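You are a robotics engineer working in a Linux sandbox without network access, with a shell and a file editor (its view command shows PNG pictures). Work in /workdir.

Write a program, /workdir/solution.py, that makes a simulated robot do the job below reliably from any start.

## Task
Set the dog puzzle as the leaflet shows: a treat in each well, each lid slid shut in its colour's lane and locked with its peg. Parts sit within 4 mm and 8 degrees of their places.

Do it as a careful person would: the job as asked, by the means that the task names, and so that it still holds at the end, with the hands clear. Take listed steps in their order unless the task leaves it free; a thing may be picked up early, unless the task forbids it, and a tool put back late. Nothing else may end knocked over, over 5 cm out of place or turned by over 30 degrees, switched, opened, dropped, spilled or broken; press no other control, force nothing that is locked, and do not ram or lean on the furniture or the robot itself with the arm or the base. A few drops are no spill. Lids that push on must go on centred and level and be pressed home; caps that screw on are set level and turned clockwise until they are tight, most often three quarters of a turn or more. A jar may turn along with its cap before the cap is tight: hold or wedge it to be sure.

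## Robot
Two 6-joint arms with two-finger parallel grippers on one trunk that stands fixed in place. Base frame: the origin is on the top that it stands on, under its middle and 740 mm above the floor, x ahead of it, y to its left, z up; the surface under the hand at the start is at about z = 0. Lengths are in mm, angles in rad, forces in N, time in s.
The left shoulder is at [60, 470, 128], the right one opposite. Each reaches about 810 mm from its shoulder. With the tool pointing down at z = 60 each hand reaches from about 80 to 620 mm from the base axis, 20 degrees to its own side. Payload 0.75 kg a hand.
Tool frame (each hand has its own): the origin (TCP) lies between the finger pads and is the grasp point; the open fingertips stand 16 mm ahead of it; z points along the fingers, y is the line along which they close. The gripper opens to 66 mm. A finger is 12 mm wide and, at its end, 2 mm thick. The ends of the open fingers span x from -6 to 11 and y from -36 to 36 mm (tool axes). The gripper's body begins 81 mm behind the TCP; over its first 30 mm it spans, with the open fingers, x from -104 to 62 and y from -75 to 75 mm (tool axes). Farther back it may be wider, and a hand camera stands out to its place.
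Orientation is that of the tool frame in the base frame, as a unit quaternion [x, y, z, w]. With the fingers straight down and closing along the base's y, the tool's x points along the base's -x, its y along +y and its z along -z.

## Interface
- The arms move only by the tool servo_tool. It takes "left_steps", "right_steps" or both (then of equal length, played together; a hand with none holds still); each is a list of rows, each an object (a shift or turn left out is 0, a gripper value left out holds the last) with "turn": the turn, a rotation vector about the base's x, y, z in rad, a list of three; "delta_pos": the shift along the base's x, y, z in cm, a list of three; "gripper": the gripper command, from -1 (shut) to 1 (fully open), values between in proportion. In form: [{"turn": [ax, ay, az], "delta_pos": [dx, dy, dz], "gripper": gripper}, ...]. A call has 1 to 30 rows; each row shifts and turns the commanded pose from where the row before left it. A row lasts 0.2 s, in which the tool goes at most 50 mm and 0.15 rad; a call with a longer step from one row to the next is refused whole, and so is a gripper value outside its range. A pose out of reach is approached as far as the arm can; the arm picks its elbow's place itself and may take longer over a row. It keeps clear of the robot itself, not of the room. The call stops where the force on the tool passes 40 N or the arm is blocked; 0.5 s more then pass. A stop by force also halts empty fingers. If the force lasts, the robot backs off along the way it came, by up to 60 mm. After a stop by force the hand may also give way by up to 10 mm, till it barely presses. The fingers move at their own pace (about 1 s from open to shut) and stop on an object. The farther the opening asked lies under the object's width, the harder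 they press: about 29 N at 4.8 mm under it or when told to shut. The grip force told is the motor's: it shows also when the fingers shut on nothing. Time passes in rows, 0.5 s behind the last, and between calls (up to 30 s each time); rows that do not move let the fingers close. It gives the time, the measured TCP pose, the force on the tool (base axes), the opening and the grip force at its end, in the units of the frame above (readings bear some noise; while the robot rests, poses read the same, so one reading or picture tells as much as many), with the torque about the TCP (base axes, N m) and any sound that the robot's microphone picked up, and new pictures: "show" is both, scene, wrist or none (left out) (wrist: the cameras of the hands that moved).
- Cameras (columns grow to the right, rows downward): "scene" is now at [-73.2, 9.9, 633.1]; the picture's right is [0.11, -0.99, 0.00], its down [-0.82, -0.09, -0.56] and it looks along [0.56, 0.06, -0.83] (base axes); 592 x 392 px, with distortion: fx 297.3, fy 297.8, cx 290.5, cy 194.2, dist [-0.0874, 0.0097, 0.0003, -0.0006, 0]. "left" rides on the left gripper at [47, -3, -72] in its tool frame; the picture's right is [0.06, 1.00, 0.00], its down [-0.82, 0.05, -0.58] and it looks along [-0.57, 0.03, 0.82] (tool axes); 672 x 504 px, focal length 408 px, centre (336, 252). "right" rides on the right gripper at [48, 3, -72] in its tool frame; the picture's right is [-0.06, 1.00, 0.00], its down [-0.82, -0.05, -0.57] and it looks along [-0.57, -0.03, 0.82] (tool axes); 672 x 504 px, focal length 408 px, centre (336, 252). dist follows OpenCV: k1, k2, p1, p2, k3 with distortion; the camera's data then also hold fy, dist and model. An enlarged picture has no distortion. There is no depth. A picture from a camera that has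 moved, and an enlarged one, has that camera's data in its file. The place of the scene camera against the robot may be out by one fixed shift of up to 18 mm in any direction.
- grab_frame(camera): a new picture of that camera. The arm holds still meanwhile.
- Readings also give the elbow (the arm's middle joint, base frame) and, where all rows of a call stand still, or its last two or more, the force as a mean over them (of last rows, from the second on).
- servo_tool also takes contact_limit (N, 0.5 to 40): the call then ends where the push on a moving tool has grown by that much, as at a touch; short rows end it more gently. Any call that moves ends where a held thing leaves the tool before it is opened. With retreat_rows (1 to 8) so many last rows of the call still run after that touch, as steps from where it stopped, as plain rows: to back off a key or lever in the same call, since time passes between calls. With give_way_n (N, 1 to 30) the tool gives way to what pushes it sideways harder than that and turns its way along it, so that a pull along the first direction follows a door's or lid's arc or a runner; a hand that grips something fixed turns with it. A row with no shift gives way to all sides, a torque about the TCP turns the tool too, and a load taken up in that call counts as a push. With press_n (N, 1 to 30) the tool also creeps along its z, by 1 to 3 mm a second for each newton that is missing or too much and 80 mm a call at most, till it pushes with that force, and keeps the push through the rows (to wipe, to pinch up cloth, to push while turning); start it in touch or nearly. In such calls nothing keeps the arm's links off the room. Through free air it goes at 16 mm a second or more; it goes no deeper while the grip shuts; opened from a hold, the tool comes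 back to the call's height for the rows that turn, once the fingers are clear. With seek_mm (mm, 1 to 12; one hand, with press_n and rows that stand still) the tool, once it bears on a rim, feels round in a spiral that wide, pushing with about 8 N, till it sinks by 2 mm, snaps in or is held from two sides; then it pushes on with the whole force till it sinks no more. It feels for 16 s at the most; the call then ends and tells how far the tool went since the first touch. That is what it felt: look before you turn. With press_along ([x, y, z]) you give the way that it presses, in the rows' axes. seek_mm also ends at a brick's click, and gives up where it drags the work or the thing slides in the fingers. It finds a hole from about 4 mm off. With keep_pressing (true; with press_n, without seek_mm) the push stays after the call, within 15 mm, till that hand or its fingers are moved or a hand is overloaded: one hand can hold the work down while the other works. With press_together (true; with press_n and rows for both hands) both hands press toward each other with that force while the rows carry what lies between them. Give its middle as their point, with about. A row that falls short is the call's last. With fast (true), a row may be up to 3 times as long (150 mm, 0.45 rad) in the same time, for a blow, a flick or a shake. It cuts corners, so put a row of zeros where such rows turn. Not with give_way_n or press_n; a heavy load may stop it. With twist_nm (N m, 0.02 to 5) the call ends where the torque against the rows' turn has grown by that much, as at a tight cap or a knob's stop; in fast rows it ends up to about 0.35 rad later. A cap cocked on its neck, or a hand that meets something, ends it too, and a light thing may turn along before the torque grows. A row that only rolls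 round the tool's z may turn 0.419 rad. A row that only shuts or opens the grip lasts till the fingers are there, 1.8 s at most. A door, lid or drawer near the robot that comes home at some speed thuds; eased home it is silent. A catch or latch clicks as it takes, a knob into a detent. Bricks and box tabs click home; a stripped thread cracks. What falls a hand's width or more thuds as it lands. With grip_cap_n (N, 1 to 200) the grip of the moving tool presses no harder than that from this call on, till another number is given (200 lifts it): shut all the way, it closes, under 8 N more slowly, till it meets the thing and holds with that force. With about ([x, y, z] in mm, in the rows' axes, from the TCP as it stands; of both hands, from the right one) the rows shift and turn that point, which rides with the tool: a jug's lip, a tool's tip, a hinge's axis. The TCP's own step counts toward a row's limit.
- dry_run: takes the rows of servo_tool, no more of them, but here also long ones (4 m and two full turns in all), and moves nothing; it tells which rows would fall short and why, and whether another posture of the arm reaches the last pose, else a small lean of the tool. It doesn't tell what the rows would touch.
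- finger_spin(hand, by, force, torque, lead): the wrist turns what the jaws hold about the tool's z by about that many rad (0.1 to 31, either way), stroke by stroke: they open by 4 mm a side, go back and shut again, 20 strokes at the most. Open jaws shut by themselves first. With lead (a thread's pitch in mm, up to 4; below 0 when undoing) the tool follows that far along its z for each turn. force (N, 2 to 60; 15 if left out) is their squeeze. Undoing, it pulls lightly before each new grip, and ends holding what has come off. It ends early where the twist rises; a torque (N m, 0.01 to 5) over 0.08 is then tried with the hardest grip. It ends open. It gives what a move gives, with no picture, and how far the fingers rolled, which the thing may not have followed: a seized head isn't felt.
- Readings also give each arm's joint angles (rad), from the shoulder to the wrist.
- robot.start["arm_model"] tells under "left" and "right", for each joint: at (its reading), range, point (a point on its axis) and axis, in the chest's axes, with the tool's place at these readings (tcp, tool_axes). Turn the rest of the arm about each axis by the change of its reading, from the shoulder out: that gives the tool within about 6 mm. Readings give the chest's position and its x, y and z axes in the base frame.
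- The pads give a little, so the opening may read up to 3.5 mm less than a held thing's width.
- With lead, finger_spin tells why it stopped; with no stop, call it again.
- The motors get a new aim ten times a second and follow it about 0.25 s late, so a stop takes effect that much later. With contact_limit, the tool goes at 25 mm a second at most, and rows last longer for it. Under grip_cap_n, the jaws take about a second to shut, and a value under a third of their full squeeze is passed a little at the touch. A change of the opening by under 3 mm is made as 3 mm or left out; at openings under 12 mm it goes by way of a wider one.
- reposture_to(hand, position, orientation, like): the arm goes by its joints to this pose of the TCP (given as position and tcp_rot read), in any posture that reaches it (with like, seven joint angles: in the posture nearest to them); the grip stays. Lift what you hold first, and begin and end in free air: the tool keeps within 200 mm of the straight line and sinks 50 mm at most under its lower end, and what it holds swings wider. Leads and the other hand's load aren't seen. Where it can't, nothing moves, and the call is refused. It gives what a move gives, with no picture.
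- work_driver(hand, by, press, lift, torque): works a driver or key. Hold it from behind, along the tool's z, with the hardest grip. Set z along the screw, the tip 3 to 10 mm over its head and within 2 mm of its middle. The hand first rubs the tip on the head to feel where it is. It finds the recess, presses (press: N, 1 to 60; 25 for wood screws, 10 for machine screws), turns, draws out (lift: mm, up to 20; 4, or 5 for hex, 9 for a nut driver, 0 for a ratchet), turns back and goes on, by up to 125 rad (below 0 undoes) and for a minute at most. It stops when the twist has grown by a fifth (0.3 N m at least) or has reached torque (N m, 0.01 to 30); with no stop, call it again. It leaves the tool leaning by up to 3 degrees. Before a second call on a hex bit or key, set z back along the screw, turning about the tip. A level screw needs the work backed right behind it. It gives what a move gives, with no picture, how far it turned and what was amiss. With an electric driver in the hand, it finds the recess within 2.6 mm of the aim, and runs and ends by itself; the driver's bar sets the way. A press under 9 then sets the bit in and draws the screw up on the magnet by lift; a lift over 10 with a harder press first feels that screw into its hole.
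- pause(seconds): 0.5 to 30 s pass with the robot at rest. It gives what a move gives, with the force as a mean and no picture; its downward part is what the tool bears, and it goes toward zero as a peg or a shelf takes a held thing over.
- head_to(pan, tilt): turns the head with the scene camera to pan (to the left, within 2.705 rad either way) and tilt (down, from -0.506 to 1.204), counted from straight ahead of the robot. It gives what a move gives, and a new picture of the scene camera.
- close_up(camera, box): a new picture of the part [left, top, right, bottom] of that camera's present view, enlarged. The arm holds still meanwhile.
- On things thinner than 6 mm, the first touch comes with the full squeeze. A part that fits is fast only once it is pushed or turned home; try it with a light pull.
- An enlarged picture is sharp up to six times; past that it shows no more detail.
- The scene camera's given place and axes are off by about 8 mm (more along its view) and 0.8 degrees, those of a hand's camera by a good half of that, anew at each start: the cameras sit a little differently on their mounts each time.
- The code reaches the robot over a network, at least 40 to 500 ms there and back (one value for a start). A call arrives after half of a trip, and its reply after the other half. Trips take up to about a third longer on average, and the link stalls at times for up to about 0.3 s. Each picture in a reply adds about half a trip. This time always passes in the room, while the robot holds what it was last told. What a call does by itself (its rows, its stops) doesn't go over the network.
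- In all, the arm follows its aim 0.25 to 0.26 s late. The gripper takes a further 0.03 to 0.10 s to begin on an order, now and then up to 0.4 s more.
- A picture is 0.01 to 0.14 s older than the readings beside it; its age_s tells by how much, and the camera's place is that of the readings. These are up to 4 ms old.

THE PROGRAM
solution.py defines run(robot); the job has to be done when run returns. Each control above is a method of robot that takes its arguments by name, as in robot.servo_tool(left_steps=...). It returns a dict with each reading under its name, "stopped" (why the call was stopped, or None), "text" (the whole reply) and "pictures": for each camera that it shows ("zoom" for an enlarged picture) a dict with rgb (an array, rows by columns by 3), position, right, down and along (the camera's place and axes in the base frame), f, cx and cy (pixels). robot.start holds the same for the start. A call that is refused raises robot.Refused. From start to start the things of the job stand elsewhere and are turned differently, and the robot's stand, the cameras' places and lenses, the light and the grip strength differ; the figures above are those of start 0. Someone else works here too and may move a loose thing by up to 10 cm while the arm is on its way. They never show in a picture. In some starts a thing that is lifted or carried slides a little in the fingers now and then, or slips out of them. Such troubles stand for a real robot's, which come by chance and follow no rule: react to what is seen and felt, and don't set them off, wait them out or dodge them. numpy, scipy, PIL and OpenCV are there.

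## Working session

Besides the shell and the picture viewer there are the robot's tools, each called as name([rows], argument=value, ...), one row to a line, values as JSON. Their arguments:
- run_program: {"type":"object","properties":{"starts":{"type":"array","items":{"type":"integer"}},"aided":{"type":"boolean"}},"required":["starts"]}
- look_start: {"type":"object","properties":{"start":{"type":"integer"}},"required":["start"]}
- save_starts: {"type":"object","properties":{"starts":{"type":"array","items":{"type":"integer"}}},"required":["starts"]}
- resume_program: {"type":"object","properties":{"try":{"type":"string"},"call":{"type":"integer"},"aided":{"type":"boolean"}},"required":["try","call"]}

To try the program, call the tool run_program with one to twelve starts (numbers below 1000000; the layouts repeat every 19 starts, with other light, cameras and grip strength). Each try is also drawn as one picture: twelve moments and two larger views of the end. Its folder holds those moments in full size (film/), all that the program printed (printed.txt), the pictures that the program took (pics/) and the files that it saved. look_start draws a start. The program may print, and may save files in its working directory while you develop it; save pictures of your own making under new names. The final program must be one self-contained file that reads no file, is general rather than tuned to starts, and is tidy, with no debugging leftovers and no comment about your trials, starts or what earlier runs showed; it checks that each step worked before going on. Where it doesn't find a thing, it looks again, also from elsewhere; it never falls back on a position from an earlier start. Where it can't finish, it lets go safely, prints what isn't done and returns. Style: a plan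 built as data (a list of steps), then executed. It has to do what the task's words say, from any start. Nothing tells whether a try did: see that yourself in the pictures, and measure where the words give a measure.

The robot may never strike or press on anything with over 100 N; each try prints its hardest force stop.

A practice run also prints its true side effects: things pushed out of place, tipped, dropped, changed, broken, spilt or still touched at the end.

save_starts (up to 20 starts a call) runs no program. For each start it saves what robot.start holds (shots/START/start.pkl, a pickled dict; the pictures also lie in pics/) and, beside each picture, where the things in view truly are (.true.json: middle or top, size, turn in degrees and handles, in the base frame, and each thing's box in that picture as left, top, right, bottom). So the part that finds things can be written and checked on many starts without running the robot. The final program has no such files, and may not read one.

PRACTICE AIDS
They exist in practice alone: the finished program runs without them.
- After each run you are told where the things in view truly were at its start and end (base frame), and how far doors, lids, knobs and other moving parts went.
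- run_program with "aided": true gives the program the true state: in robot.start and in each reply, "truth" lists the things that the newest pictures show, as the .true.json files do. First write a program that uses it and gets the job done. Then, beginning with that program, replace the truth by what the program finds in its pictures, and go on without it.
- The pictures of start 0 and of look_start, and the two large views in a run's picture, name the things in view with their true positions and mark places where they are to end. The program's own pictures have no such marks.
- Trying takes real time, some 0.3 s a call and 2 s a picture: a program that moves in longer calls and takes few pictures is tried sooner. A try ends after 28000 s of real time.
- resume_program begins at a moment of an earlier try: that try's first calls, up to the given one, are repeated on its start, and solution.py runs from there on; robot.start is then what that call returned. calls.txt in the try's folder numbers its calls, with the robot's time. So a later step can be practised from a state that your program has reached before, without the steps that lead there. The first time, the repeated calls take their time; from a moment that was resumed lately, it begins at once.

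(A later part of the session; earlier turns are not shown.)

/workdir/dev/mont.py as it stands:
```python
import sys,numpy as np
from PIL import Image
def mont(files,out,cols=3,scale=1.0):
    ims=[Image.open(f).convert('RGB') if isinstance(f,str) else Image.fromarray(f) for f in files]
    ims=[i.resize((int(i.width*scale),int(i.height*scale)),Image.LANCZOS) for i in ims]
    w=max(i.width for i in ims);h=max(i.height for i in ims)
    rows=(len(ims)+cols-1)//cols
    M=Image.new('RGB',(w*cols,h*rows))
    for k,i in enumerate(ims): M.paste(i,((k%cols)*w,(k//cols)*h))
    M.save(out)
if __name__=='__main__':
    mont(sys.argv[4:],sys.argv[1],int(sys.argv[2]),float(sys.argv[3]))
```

```bash
cd /workdir; cat src/40_arm.py src/50_planner.py
```

```text
# ---------------------------------------------------------------- the arms

WIDE_OPEN = 66.0
PAD = np.array([2.5, 0.0, 12.0])            # where the fingers take hold, in the tool's frame
BACKLASH = np.array([0, 0.011, 0.009, 0, 0, 0])     # how far friction lets a joint trail its command


class Setback(Exception):
    """A step went wrong; it may be tried again after a fresh look."""


def finger_section(opening, side, back):
    """The corners of a finger, some way back from its tip: inner ones first."""
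    inner, outer = opening / 2 + 0.097 * back, opening / 2 + 1.65 + 0.44 * back
    low, high = -1.65 - 0.35 * back, 8.4 + 0.2 * back
    return np.array([[x, side * y, 16.05 - back] for y in (inner, outer) for x in (low, high)])


def finger_pieces(opening):
    return [np.vstack([finger_section(opening, side, back) for back in (0, 72)]) for side in (1, -1)]


def fit_fingers(view, eye, opening):
    """Fits the fingers' silhouette, which tells how the camera sits on the hand."""
    points, tangents = [], []
    for side in (1, -1):
        tip, stem = finger_section(opening, side, 0), finger_section(opening, side, 30)
        path = np.array([stem[3], tip[3], tip[1], tip[0], stem[0]])[::side]
        for start, end in zip(path, path[1:]):
            count = int(min(20, norm(end - start) + 1))
            points.append(np.linspace(start, end, count + 2)[1:-1])
            tangents.append(np.tile(unit(end - start), (count, 1)))
    outline = np.vstack(points), np.vstack(tangents), np.full(sum(map(len, points)), DARK)

    def rate(steps, inner, outer):
        return np.isin(classify(inner), (DARK, OTHER)) & (classify(outer) != DARK) & (steps.sum(2) > 0)

    prior = Prior(inverse(eye), spread(0.4 * DEG, 6.0, eye))
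    fits = [fit_edges(view, lambda *_: outline, lambda _: rate, pose, prior, (24, 16, 11, 7, 4, 3, 2))
            for pose in shift(*grid([-10, 0, 10], [-14, -7, 0, 7, 14], [-10, 0, 10]).T) @ prior.pose]
    return max(fits, key=lambda fit: fit.score)


def small_pose(vector):
    """The pose given by three turns in degrees and three shifts."""
    return from_vector(np.r_[vector[:3] * DEG, vector[3:]])


class Arm:
    """One arm with its gripper and camera. Poses are true ones unless they are called read."""

    def __init__(self, robot, side):
        self.robot, self.side, self.reply = robot, side, robot.start
        self.kinematics = Kinematics(robot.start["arm_model"][side], robot.start["chest position"])
        self.grey = grey_of(robot.start["pictures"][side])
        self.eye = inverse(self.read) @ View(robot.start["pictures"][side], self.grey).read
        self.errors = np.zeros(18)          # of the joints' zeros, the arm's stand and its hand
        self.slack = np.zeros(6)
        self.drag = np.zeros(3)             # the force that the joints' friction feigns in the present glide
        self.mishaps = []                   # poses at which something went wrong
        self.home = shift(*self.kinematics.shoulder * [1, 0.96, 0] + [270, 0, 260]) @ tool_down(0)
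        self.goal = self.home               # of its last travel

    @property
    def read(self):
        pose = shift(*self.reply[f"{self.side}_position"])
        pose[:3, :3] = Rotation.from_quat(self.reply[f"{self.side}_tcp_rot"]).as_matrix()
        return pose

    @property
    def opening(self):
        return self.reply[f"{self.side}_gripper_width"]

    @property
    def force(self):
        return np.array(self.reply[f"{self.side}_contact_force"])

    @property
    def pose(self):
        return self.true_pose(self.kinematics.joints(self.read), self.errors)

    @property
    def camera(self):
        return self.pose @ self.eye

    def true_pose(self, joints, errors):
        return small_pose(errors[6:12]) @ self.kinematics.tool(joints + errors[:6] * DEG) @ small_pose(errors[12:])

    def joints_for(self, pose):
        """The joint readings that put the tool at a true pose."""
        ideal = inverse(small_pose(self.errors[6:12])) @ pose @ inverse(small_pose(self.errors[12:]))
        return self.kinematics.joints(ideal) - self.errors[:6] * DEG

    def look(self):
        view = View(self.robot.grab_frame(camera=self.side)["pictures"][self.side], self.grey)
        view.hide(finger_pieces(self.opening), inverse(self.eye), 4)
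        return view

    def find_fingers(self):
        """Measures the camera's colour cast and its place on the hand; tells whether that worked."""
        picture = self.robot.grab_frame(camera=self.side)["pictures"][self.side]
        self.grey = grey_of(picture)
        fit = fit_fingers(View(picture, self.grey), self.eye, self.opening)
        if fit.share > 0.6:
            self.eye = inverse(fit.pose)
        return fit.share > 0.6

    def rows(self, path):
        """The rows that lead the hand along a path of read poses."""
        steps = [difference(after, before) for before, after in zip([self.read, *path], path)]
        counts = [int(max(norm(step[:3]) / 0.145, norm(step[3:]) / 45)) + 1 for step in steps]
        return [{"turn": (step[:3] / count).tolist(), "delta_pos": (step[3:] / count / 10).tolist()}
                for step, count in zip(steps, counts) for _ in range(count)]

    def play(self, path, opening=None, **options):
        rows = self.rows(path)
        if opening is not None:
            rows[0]["gripper"] = float(np.clip(2 * opening / WIDE_OPEN - 1, -1, 1))
        for start in range(0, len(rows), 30):
            self.reply = self.robot.servo_tool(**{f"{self.side}_steps": rows[start:start + 30]}, **options)
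            if self.reply["stopped"] or "out of reach" in self.reply["text"]:
                self.slack = np.zeros(6)
                raise Setback(f"the {self.side} arm stopped: {self.reply['stopped'] or 'out of reach'}")

    def reaches(self, stations):
        """Asks the robot itself whether it can go through these joint angles."""
        path = self.route(stations, 0.3)
        rows = [{"turn": step[:3].tolist(), "delta_pos": (step[3:] / 10).tolist()}
                for step in map(difference, path, [self.read, *path])]
        try:
            return "would fall short" not in self.robot.dry_run(**{f"{self.side}_steps": rows[:30]})["text"]
        except self.robot.Refused:
            return False

    def route(self, stations, pace=0.06):
        """Read poses that lead through these joint angles, easing in and out and never sagging."""
        path, start = [], self.kinematics.joints(self.read)
        for end in stations:
            count = int(1.3 * (np.abs(end - start) * [1, 1, 0.7, 0.6, 0.6, 0.45]).max() / pace) + 2
            even = np.arange(count + 1) / count
            done = even - 0.6 * np.sin(2 * np.pi * even) / (2 * np.pi)
            poses = self.kinematics.tool(start + done[:, None] * (end - start))
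            poses[:, 2, 3] = np.maximum(poses[:, 2, 3], np.interp(done, [0, 1], poses[[0, -1], 2, 3]))
            path, start = path + list(poses[1:]), end
        return path

    def follow(self, stations, goal, opening=None):
        path, self.goal = self.route(stations), goal
        joints = self.kinematics.joints(np.array([self.read, *path]))
        self.play(path, opening)
        self.drag = np.zeros(3)
        self.slack = BACKLASH * np.clip((joints[-1] - joints[-min(5, len(joints))]) / 0.02, -1, 1)

    def grip(self, opening, force=None):
        self.play([self.read], opening, **({"grip_cap_n": force} if force else {}))

    def nudge(self, goal, tip, pace, opening=None):
        """Shifts the command by what the tip, a point of the tool, lacks of its goal.

        The big joints stick, so small sideways errors are taken out by leaning the wrist.
        """
        wrist = -self.kinematics.hand * Z
        aside = (transform(goal, wrist) - transform(self.pose, wrist)) * [1, 1, 0]
        if norm(aside) < 7.5:
            lever, aside = goal[:3, :3] @ (tip - wrist), unit(aside) * min(norm(aside), 4.0)
            lean = from_vector(np.r_[np.cross(lever, aside) / (lever @ lever), 0, 0, 0])
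            goal = about(transform(goal, tip), lean) @ goal
        joints, now = self.joints_for(goal), self.kinematics.joints(self.read)
        if norm(transform(goal, wrist) - transform(self.pose, wrist)) > 6.0:
            slack = np.where(np.abs(joints - now) > 0.006, BACKLASH * np.sign(joints - now), self.slack)
            joints, self.slack = joints + slack - self.slack, slack
        step = difference(self.kinematics.tool(joints), self.read)
        count = int(max(norm(step[3:]) / pace, norm(step[:3]) / 0.05)) + 1
        self.play([moved(self.read, step * (row + 1) / count) for row in range(count)], opening)

    def lack(self, goal, tip=PAD):
        return transform(goal, tip) - transform(self.pose, tip)

    def glide(self, goal, tip=PAD, way=-Z, stride=25.0, within=(1.0, 2.5), opening=None):
        """Goes along a line to the goal in strides, keeping the tip on that line.

        within holds the errors allowed across and along the line; with no limit across, it never turns back.
        It ends early where something bars the way, and takes the push off again. Gives what is left of the way.
        """
        barred, spare, arrived, onward = 0.0, 6, False, np.isinf(within[0])
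        for _ in range(40):
            lack = self.lack(goal, tip)
            ahead = lack @ way
            arrived = (ahead if onward else abs(ahead)) < within[1] + 1.5 * arrived
            spare -= arrived
            aligned = (norm(difference(goal, self.pose)[:3]) < 1.6 * DEG
                       and norm((lack - ahead * way) * [1, 1, 0.3]) < within[0])
            if arrived and opening is None and (onward or aligned or spare < 0):
                break
            advance = 0.0 if arrived else np.clip(ahead, -stride, min(stride, max(0.65 * ahead, 8.0)))
            self.nudge(shift(*(advance - ahead) * way) @ goal, tip, max(2.0, stride / 4), opening)
            opening = None
            gained, push, drag = ahead - self.lack(goal, tip) @ way, -self.force @ way, self.drag @ way
            pressed = 1 < drag < push - 5 and gained < 0.8 * advance
            barred = barred + advance - gained if advance > 0 and (pressed or gained < 0.4 * advance) else 0.0
            if barred > 13.0 or (barred and pressed):
                self.play([shift(*-barred * way) @ self.read])
                return ahead - gained
            if advance > 0 and not barred:
                self.drag = way * max(drag, push, 3.0)
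        return self.lack(goal, tip) @ way

    def rise(self, height, opening=None):
        """Goes straight up by about that much."""
        if height > 3:
            self.nudge(shift(z=height) @ self.pose, PAD, 10.0, opening)


@dataclass
class Sighting:
    """The board as a hand's camera saw it at some joint readings."""
    arm: Arm
    joints: np.ndarray
    fit: Fit

    def misfit(self, errors, board):
        """How far a guess of the arm's errors and the board's pose is off, in standard deviations."""
        camera = self.arm.true_pose(self.joints, errors) @ self.arm.eye
        covariance = (np.linalg.inv(self.fit.information + 1e-6 * np.eye(6))
                      + spread(0.12 * DEG, 0.4, inverse(self.fit.pose)))
        return np.linalg.solve(np.linalg.cholesky(covariance), to_vector(inverse(camera @ self.fit.pose) @ board))


def calibrate(arms, sightings, board):
    """The arms' errors and the level board that explain the sightings best, and the misfit that is left."""
    expected = np.r_[1.2, 1.2, 1.2, 4, 4, 4, 0.15, 0.15, 0.3, 1, 1, 0.7, 0.3, 0.3, 0.3, 0.5, 0.5, 0.5]
    expected = np.r_[np.tile(expected, len(arms)), 15, 15, 1.5]

    def unpack(values):
        return dict(zip(arms, values[:-3].reshape(-1, 18))), board @ shift(*values[-3:-1]) @ turn(2, values[-1] * DEG)

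    def misfits(values):
        errors, pose = unpack(values)
        return np.concatenate([each.misfit(errors[each.arm], pose) for each in sightings] + [values / expected])

    start = np.r_[np.concatenate([arm.errors for arm in arms]), 0, 0, 0]
    result = least_squares(misfits, start, x_scale=expected, ftol=1e-4)
    return *unpack(result.x), 2 * result.cost


# ---------------------------------------------------------------- planning

CLEAR_Z = 80.0              # a hand and its load travel at least this high over the table
LONGEST_SPAN = 588.0        # from shoulder to wrist
LEANS = np.arange(-60, 61, 10) * DEG
GRIP_HEIGHT = {"treat": 12.0, "lid": 17.0, "peg": 40.0}
FACES = np.array([[np.cos(yaw) * np.cos(rise), np.sin(yaw) * np.cos(rise), np.sin(rise)]
                  for yaw, rise in grid(np.arange(8) * 45, [0, 29]) * DEG] + [Z, -Z])
# Balls (x, y, z, radius) that cover the gripper's body, its cameras and the wrist, in the tool's frame.
HAND_BALLS = np.array([[0, y, -100, 27] for y in (-54, -27, 0, 27, 54)]
                      + [[-45, 0, -105, 28], [-80, -10, -106, 28], [-80, 10, -106, 28], [44, 0, -82, 21],
                         [0, 0, -140, 45], [0, 0, -190, 42]], float)
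# The robot's own body, as upright columns.
MAST = [prism(disc(radius), 0, top, (0, 0)) for radius, top in ((54, 32), (38, 115), (21, 700))]
SHOULDER = [prism(disc(radius), 0, top, (0, 0)) for radius, top in ((110, 20), (78, 185))]


def solid(corners, pose, margin):
    """The faces (normal, offset) of a convex body round the corners, grown by a margin."""
    normals = FACES @ pose[:3, :3].T
    return np.c_[normals, (transform(pose, corners) @ normals.T).max(0) + margin]


def hand_balls(opening):
    balls = [HAND_BALLS]
    for side in (1, -1):
        for back in (0, 4, 8, 12, 16, 21, 27, 35, 46, 60):
            corners = finger_section(opening, side, back)
            points = corners if back < 20 else np.vstack([corners, corners[2:].mean(0)])
            balls.append(np.c_[points, np.full(len(points), 0.04 * back)])
    return np.vstack(balls)


def clearances(tools, balls, solids):
    """For each tool pose, the least distance of balls that ride on the tool from the table and from each solid."""
    centres = transform(tools, balls[:, :3])
    gaps = np.full(tools.shape[:-2] + (len(solids) + 1,), np.inf)
    gaps[..., -1] = (centres[..., 2] - balls[:, 3]).min(-1)
    for index, faces in enumerate(solids):
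        near = (tools[..., :3, 3] @ faces[:, :3].T - faces[:, 3]).max(-1) < 240
        gaps[near, index] = ((centres[near] @ faces[:, :3].T - faces[:, 3]).max(-1) - balls[:, 3]).min(-1)
    return gaps


def posture_cost(arm, tools, leeway=0.0):
    """Grows as the arm nears the ends of its reach or of a joint's range; infinite beyond them or past the mast."""
    kinematics = arm.kinematics
    joints, wrist = arm.joints_for(tools), kinematics.wrist(tools)
    span = np.maximum(norm(wrist), norm(kinematics.wrist(kinematics.tool(joints))))
    room = np.minimum(joints - kinematics.limits[:, 0], kinematics.limits[:, 1] - joints).min(-1)
    room = np.minimum(room - 0.2, joints[..., 4] - 0.3)
    cost = (np.maximum(span - 545, 0) / 25) ** 2 + (np.maximum(250 - span, 0) / 30) ** 2
    cost += np.exp(-np.maximum(room, 0) / 0.1) + np.abs(joints[..., 3])
    clear = (wrist[..., 0] > 20) | (norm(wrist[..., :2]) < 395)
    return np.where((span < LONGEST_SPAN + 2 * leeway) & (room > -0.04 * leeway) & clear, cost, np.inf)


def lean_of(tools):
    return np.arccos(np.clip(-tools[..., 2, 2], -1, 1))


def mishap_cost(arm, tools):
    """Makes a new try differ from those that went wrong."""
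    def alike(pose):
        return (norm(tools[..., :2, 3] - pose[:2, 3]) < 50) & ((tools[..., :3, :3] * pose[:3, :3]).sum((-1, -2)) > 2.8)

    return sum(2.0 * alike(pose) for pose in arm.mishaps)


def work_cost(arm, tools, lift, opening, solids, leeway=0.0):
    """What it costs to come straight down to each tool pose from lift above it; leeway eats into the margins."""
    cost = posture_cost(arm, tools, leeway) + posture_cost(arm, shift(z=lift) @ tools, leeway)
    cost += 4 * lean_of(tools) ** 2 + mishap_cost(arm, tools)
    usable = np.isfinite(cost)
    gaps = np.min([clearances(shift(z=z) @ tools[usable], hand_balls(opening), solids) for z in (0, lift / 3, lift)], 0)
    cost[usable] += np.where(gaps > -leeway, 3 * np.exp(-np.maximum(gaps, -leeway) / 3), np.inf).sum(-1)
    return cost


def blindness(arm, tools, board):
    """Grows as less of the board lies in the open upper part of the hand's picture."""
    right, down, depth = np.moveaxis(transform(inverse(tools @ arm.eye) @ board, BOARD.points[::6]), -1, 0)
    seen = (np.abs(right) < 0.8 * depth) & (np.abs(down + 0.28 * depth) < 0.32 * depth)
    return 3 * np.exp(-seen.mean(-1) / 0.1)


def holds(height):
    """The tool's poses in a part's frame, by yaw and lean, with the pads on its axis at a height."""
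    yaws = np.arange(YAWS) * 2 * np.pi / YAWS
    return shift(z=height) @ tool_down(yaws[:, None], LEANS) @ shift(*-PAD)


def grip_width(shape, hold):
    """The part's width between the fingers."""
    return np.ptp(hold[..., :3, 1] @ shape.pieces[-1].T, axis=-1)


def lift_over(pose):
    """How far a part at this pose, or a hand that takes it, rises to travel."""
    return max(CLEAR_Z - pose[2, 3], 45.0)


def grip_costs(shape):
    """What each hold on an upright part costs: its narrowest side is best, and an oval also takes one on its ends."""
    widths = grip_width(shape, holds(GRIP_HEIGHT[shape.kind]))
    on_ends = (widths > widths.max() - 0.3) & (shape is PEGS[GREEN])
    return np.select([widths < widths.min() + 0.3, on_ends], [0.0, 3.0], np.inf)


def hold_costs(arm, shape, pose, solids, spare, leeway=0.0):
    """The cost of each hold on a part at pose, with the fingers wider than the part by spare."""
    options = holds(GRIP_HEIGHT[shape.kind])
    tools, openings = pose @ options, grip_width(shape, options).round() + spare
    usable = (np.abs(tools[..., 2, 1]) < 0.2) & (lean_of(tools) < 65 * DEG)
    costs = np.full(usable.shape, np.inf)
    for opening in np.unique(openings[usable]):
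        alike = usable & (openings == opening)
        costs[alike] = work_cost(arm, tools[alike], lift_over(pose), opening, solids, leeway)
    return costs


def by_heading(costs):
    """The costs of the holds on an upright part, for each heading that it may be turned to."""
    return np.array([np.roll(costs, -spin, 0) for spin in range(YAWS)])


@dataclass
class Grasp:
    """A way to take a part: with which arm, by which of its ends and with which hold."""
    cost: float
    arm: Arm
    end: np.ndarray
    hold: np.ndarray


@dataclass
class Stage:
    """A bare place on the table, where a part can be stood and taken anew."""
    pose: np.ndarray
    holds: dict             # by arm, the cost of each heading and hold
    onward: np.ndarray      # by heading, the cost of taking the part from there to its seat


def viewpoints(arm, spots, distance, solids, margin):
    """Tool poses from which the hand's camera looks at one of the spots."""
    leans = np.array([-20, -5, 10, 25]) * DEG
    turns = tool_down(np.arange(YAWS)[:, None] * 2 * np.pi / YAWS, leans).reshape(-1, 4, 4)
    focus = transform(arm.eye, distance * unit(np.array([0, -0.15, 1])))
    tools = np.concatenate([shift(*spot) @ turns @ shift(*-focus) for spot in spots])
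    tools = tools[posture_cost(arm, tools) < 2.5]
    return tools[clearances(tools, hand_balls(WIDE_OPEN), solids).min(-1) > margin]


def far_apart(arm, tools, count):
    """Some of the tool poses, each as unlike those before it in posture as can be."""
    joints = arm.joints_for(tools) * [2, 2, 1.5, 1.5, 1.5, 0.6]
    chosen = [norm(joints - joints.mean(0)).argmin()]
    while len(chosen) < min(count, len(tools)):
        chosen.append(norm(joints[:, None] - joints[chosen]).min(1).argmax())
    return tools[chosen]


def find_route(arm, goal, balls, solids):
    """Joint angles that lead to the goal: directly if that is free, else by way of the arm drawn in."""
    kinematics = arm.kinematics
    start, end = kinematics.joints(arm.read), arm.joints_for(goal)
    drawn = kinematics.joints(shift(*kinematics.shoulder + [290, 0, 80]) @ tool_down(0))
    leave, arrive = (np.r_[joints[0], drawn[1:5], joints[5]] for joints in (start, end))
    options = []
    for stations in ([end], [arrive, end], [leave, end], [leave, arrive, end]):
        tools = arm.true_pose(kinematics.joints(np.array([arm.read, *arm.route(stations)])), arm.errors)
        gaps = clearances(tools, balls, solids).min(-1)
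        options.append((min(gaps.min() - min(gaps[0], gaps[-1], 12.0), -2.0), stations))
    return max(options, key=first)[1]
```

run_program(starts=[208,210])

```text
start 208: the program ran to its end; ended at 1023 s after 627 calls; force stops 0; side effects: none; picture: runs/027_start208/film.png
truly, at the start (base frame, mm): dog puzzle board middle [268.0, 47.0, 21.0], turned 22.0 degrees; dog treat middle [325.0, -173.0, 12.0], turned -94.0 degrees; red sliding lid middle [368.0, 291.0, 16.0], turned -143.0 degrees; round peg middle [469.0, -221.0, 26.0], turned -168.0 degrees; dog treat middle [321.0, -233.0, 12.0], turned -94.0 degrees; blue sliding lid middle [232.0, 351.0, 16.0], turned 131.0 degrees; square peg middle [40.0, 153.0, 26.0], turned -108.0 degrees; dog treat middle [385.0, -177.0, 12.0], turned -94.0 degrees; yellow sliding lid middle [353.0, 406.0, 16.0], turned -37.0 degrees; six-sided peg middle [144.0, -319.0, 26.0], turned -10.0 degrees; dog treat middle [381.0, -237.0, 12.0], turned -94.0 degrees; green sliding lid middle [486.0, 335.0, 16.0], turned -151.0 degrees; oval peg middle [274.0, 258.0, 26.0], turned 75.0 degrees; treat dish middle [353.0, -205.0, 4.0], turned -94.0 degrees; leaflet middle [618.0, 28.0, 133.0], turned -92.0 degrees
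truly, at the end (base frame, mm): dog puzzle board middle [268.0, 47.0, 21.0], turned 22.0 degrees; dog treat middle [146.0, 49.0, 18.0], turned -167.0 degrees; red sliding lid middle [145.0, 51.0, 46.0], turned -158.0 degrees; round peg middle [164.0, 4.0, 36.0], turned 152.0 degrees; dog treat middle [283.0, 106.0, 18.0], turned -97.0 degrees; blue sliding lid middle [214.0, 79.0, 46.0], turned -158.0 degrees; square peg middle [233.0, 33.0, 36.0], turned -158.0 degrees; dog treat middle [216.0, 77.0, 18.0], turned 65.0 degrees; yellow sliding lid middle [285.0, 108.0, 46.0], turned 22.0 degrees; six-sided peg middle [303.0, 60.0, 36.0], turned -158.0 degrees; dog treat middle [355.0, 134.0, 18.0], turned 84.0 degrees; green sliding lid middle [353.0, 136.0, 46.0], turned -158.0 degrees; oval peg middle [372.0, 88.0, 36.0], turned 21.0 degrees; treat dish middle [353.0, -205.0, 4.0], turned -94.0 degrees
The puzzle is set.

start 210: the program ran to its end; ended at 1124 s after 746 calls; force stops 0; side effects: none; picture: runs/027_start210/film.png
truly, at the start (base frame, mm): dog puzzle board middle [325.0, 127.0, 21.0], turned -89.0 degrees; dog treat middle [333.0, -144.0, 12.0], turned -59.0 degrees; red sliding lid middle [207.0, 349.0, 16.0], turned 61.0 degrees; round peg middle [148.0, -213.0, 26.0], turned 40.0 degrees; dog treat middle [364.0, -196.0, 12.0], turned -59.0 degrees; blue sliding lid middle [384.0, 376.0, 16.0], turned -124.0 degrees; square peg middle [311.0, 399.0, 26.0], turned 78.0 degrees; dog treat middle [385.0, -113.0, 12.0], turned -59.0 degrees; yellow sliding lid middle [133.0, 172.0, 16.0], turned 20.0 degrees; six-sided peg middle [436.0, -288.0, 26.0], turned 102.0 degrees; dog treat middle [415.0, -165.0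, 12.0], turned -59.0 degrees; green sliding lid middle [439.0, 488.0, 16.0], turned -81.0 degrees; oval peg middle [217.0, 528.0, 26.0], turned 107.0 degrees; treat dish middle [374.0, -155.0, 4.0], turned -59.0 degrees; leaflet middle [569.0, 204.0, 133.0], turned -96.0 degrees
truly, at the end (base frame, mm): dog puzzle board middle [325.0, 127.0, 21.0], turned -89.0 degrees; red sliding lid middle [372.0, 240.0, 46.0], turned 91.0 degrees; round peg middle [320.0, 240.0, 36.0], turned -169.0 degrees; dog treat middle [375.0, 15.0, 18.0], turned -10.0 degrees; blue sliding lid middle [374.0, 166.0, 46.0], turned -89.0 degrees; square peg middle [323.0, 164.0, 36.0], turned 91.0 degrees; yellow sliding lid middle [376.0, 91.0, 46.0], turned -89.0 degrees; six-sided peg middle [325.0, 90.0, 36.0], turned -88.0 degrees; dog treat middle [372.0, 91.0, 18.0], turned -164.0 degrees; green sliding lid middle [378.0, 15.0, 46.0], turned -89.0 degrees; oval peg middle [326.0, 15.0, 36.0], turned -89.0 degrees; leaflet middle [569.0, 204.0, 133.0], turned -96.0 degrees; treat dish middle [374.0, -154.0, 4.0], turned -59.0 degrees
While trying to lay the red lid into its lane: the red lid is not where it was.
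While trying to lay the yellow lid into its lane: the yellow lid does not sit right.
The puzzle is set.
```

```bash
cd /workdir; md5sum solution.py; ls runs | tail -5; cat runs/027_start210/printed.txt; ls runs/027_start210/pics/*.png | sed 's/.*\///' | tr '\n' ' '
```

```text
d0c29f4f96a05615f1a30ef31c1c6d0c  solution.py
023_start214
023_start216
023_start218
027_start208
027_start210
While trying to lay the red lid into its lane: the red lid is not where it was.
While trying to lay the yellow lid into its lane: the yellow lid does not sit right.
The puzzle is set.
000_left.png 000_right.png 000_scene.png 004_left.png 005_right.png 006_scene.png 007_zoom.png 010_left.png 012_left.png 016_left.png 019_left.png 024_right.png 026_right.png 029_right.png 031_right.png 034_scene.png 035_zoom.png 036_scene.png 039_right.png 041_right.png 047_right.png 057_right.png 060_right.png 077_left.png 084_left.png 094_left.png 096_left.png 102_left.png 111_left.png 115_right.png 120_right.png 127_right.png 130_right.png 147_left.png 154_left.png 164_left.png 166_left.png 172_left.png 179_left.png 183_right.png 188_right.png 194_right.png 196_right.png 212_left.png 219_left.png 225_left.png 228_left.png 233_left.png 241_left.png 244_right.png 250_right.png 255_right.png 257_right.png 263_right.png 270_right.png 274_left.png 281_left.png 284_scene.png 285_zoom.png 286_scene.png 289_left.png 292_left.png 298_left.png 305_left.png 307_left.png 311_left.png 321_left.png 323_left.png 342_left.png 344_left.png 348_left.png 353_left.png 359_left.png 361_left.png 366_left.png 376_left.png 378_left.png 397_left.png 400_left.png 406_left.png 415_left.png 418_left.png 423_left.png 437_left.png 439_scene.png 440_zoom.png 441_scene.png 443_left.png 445_left.png 448_left.png 455_left.png 457_left.png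 462_left.png 471_left.png 473_left.png 491_left.png 494_left.png 499_left.png 506_left.png 508_left.png 513_left.png 522_left.png 525_left.png 543_left.png 546_right.png 552_right.png 558_right.png 560_right.png 575_left.png 581_left.png 588_left.png 590_left.png 595_left.png 608_left.png 611_left.png 616_left.png 622_left.png 624_left.png 628_left.png 640_left.png 643_right.png 649_right.png 655_right.png 658_right.png 664_right.png 676_right.png 696_right.png 718_right.png 727_left.png 740_left.png 754_left.png 760_left.png 763_left.png 768_left.png 780_left.png 782_left.png 785_left.png 787_left.png 789_left.png 791_left.png 793_left.png 795_left.png 797_left.png 
```

View /workdir/runs/027_start210/film.png

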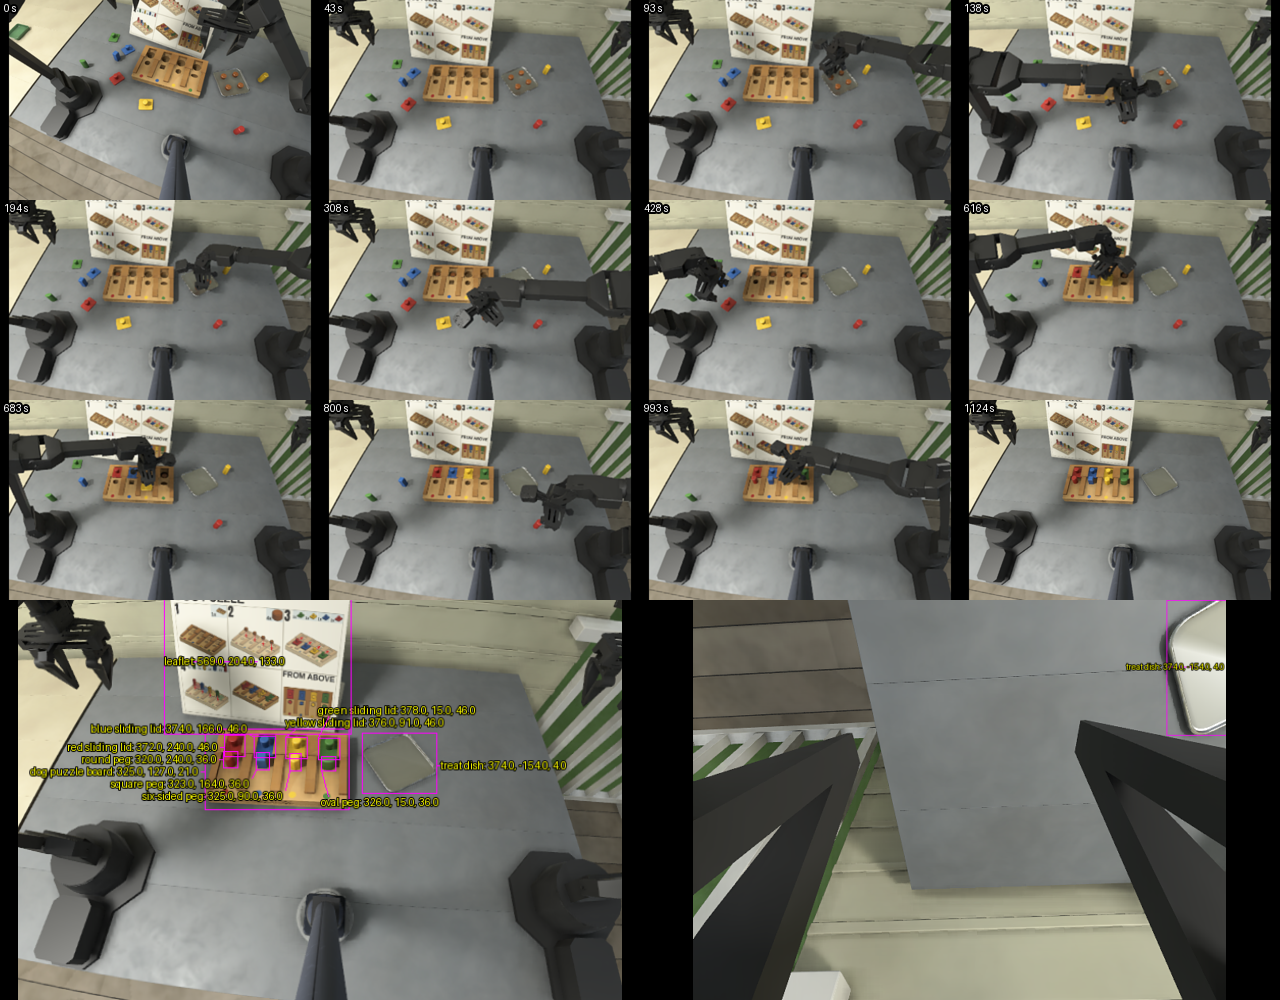

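```bash
cd /workdir/runs/027_start210/pics; python /workdir/dev/mont.py /workdir/dev/m.png 3 0.8 274_left.png 281_left.png 289_left.png 406_left.png 418_left.png 423_left.png 437_left.png 443_left.png 445_left.png
```

```text
(no output)
```

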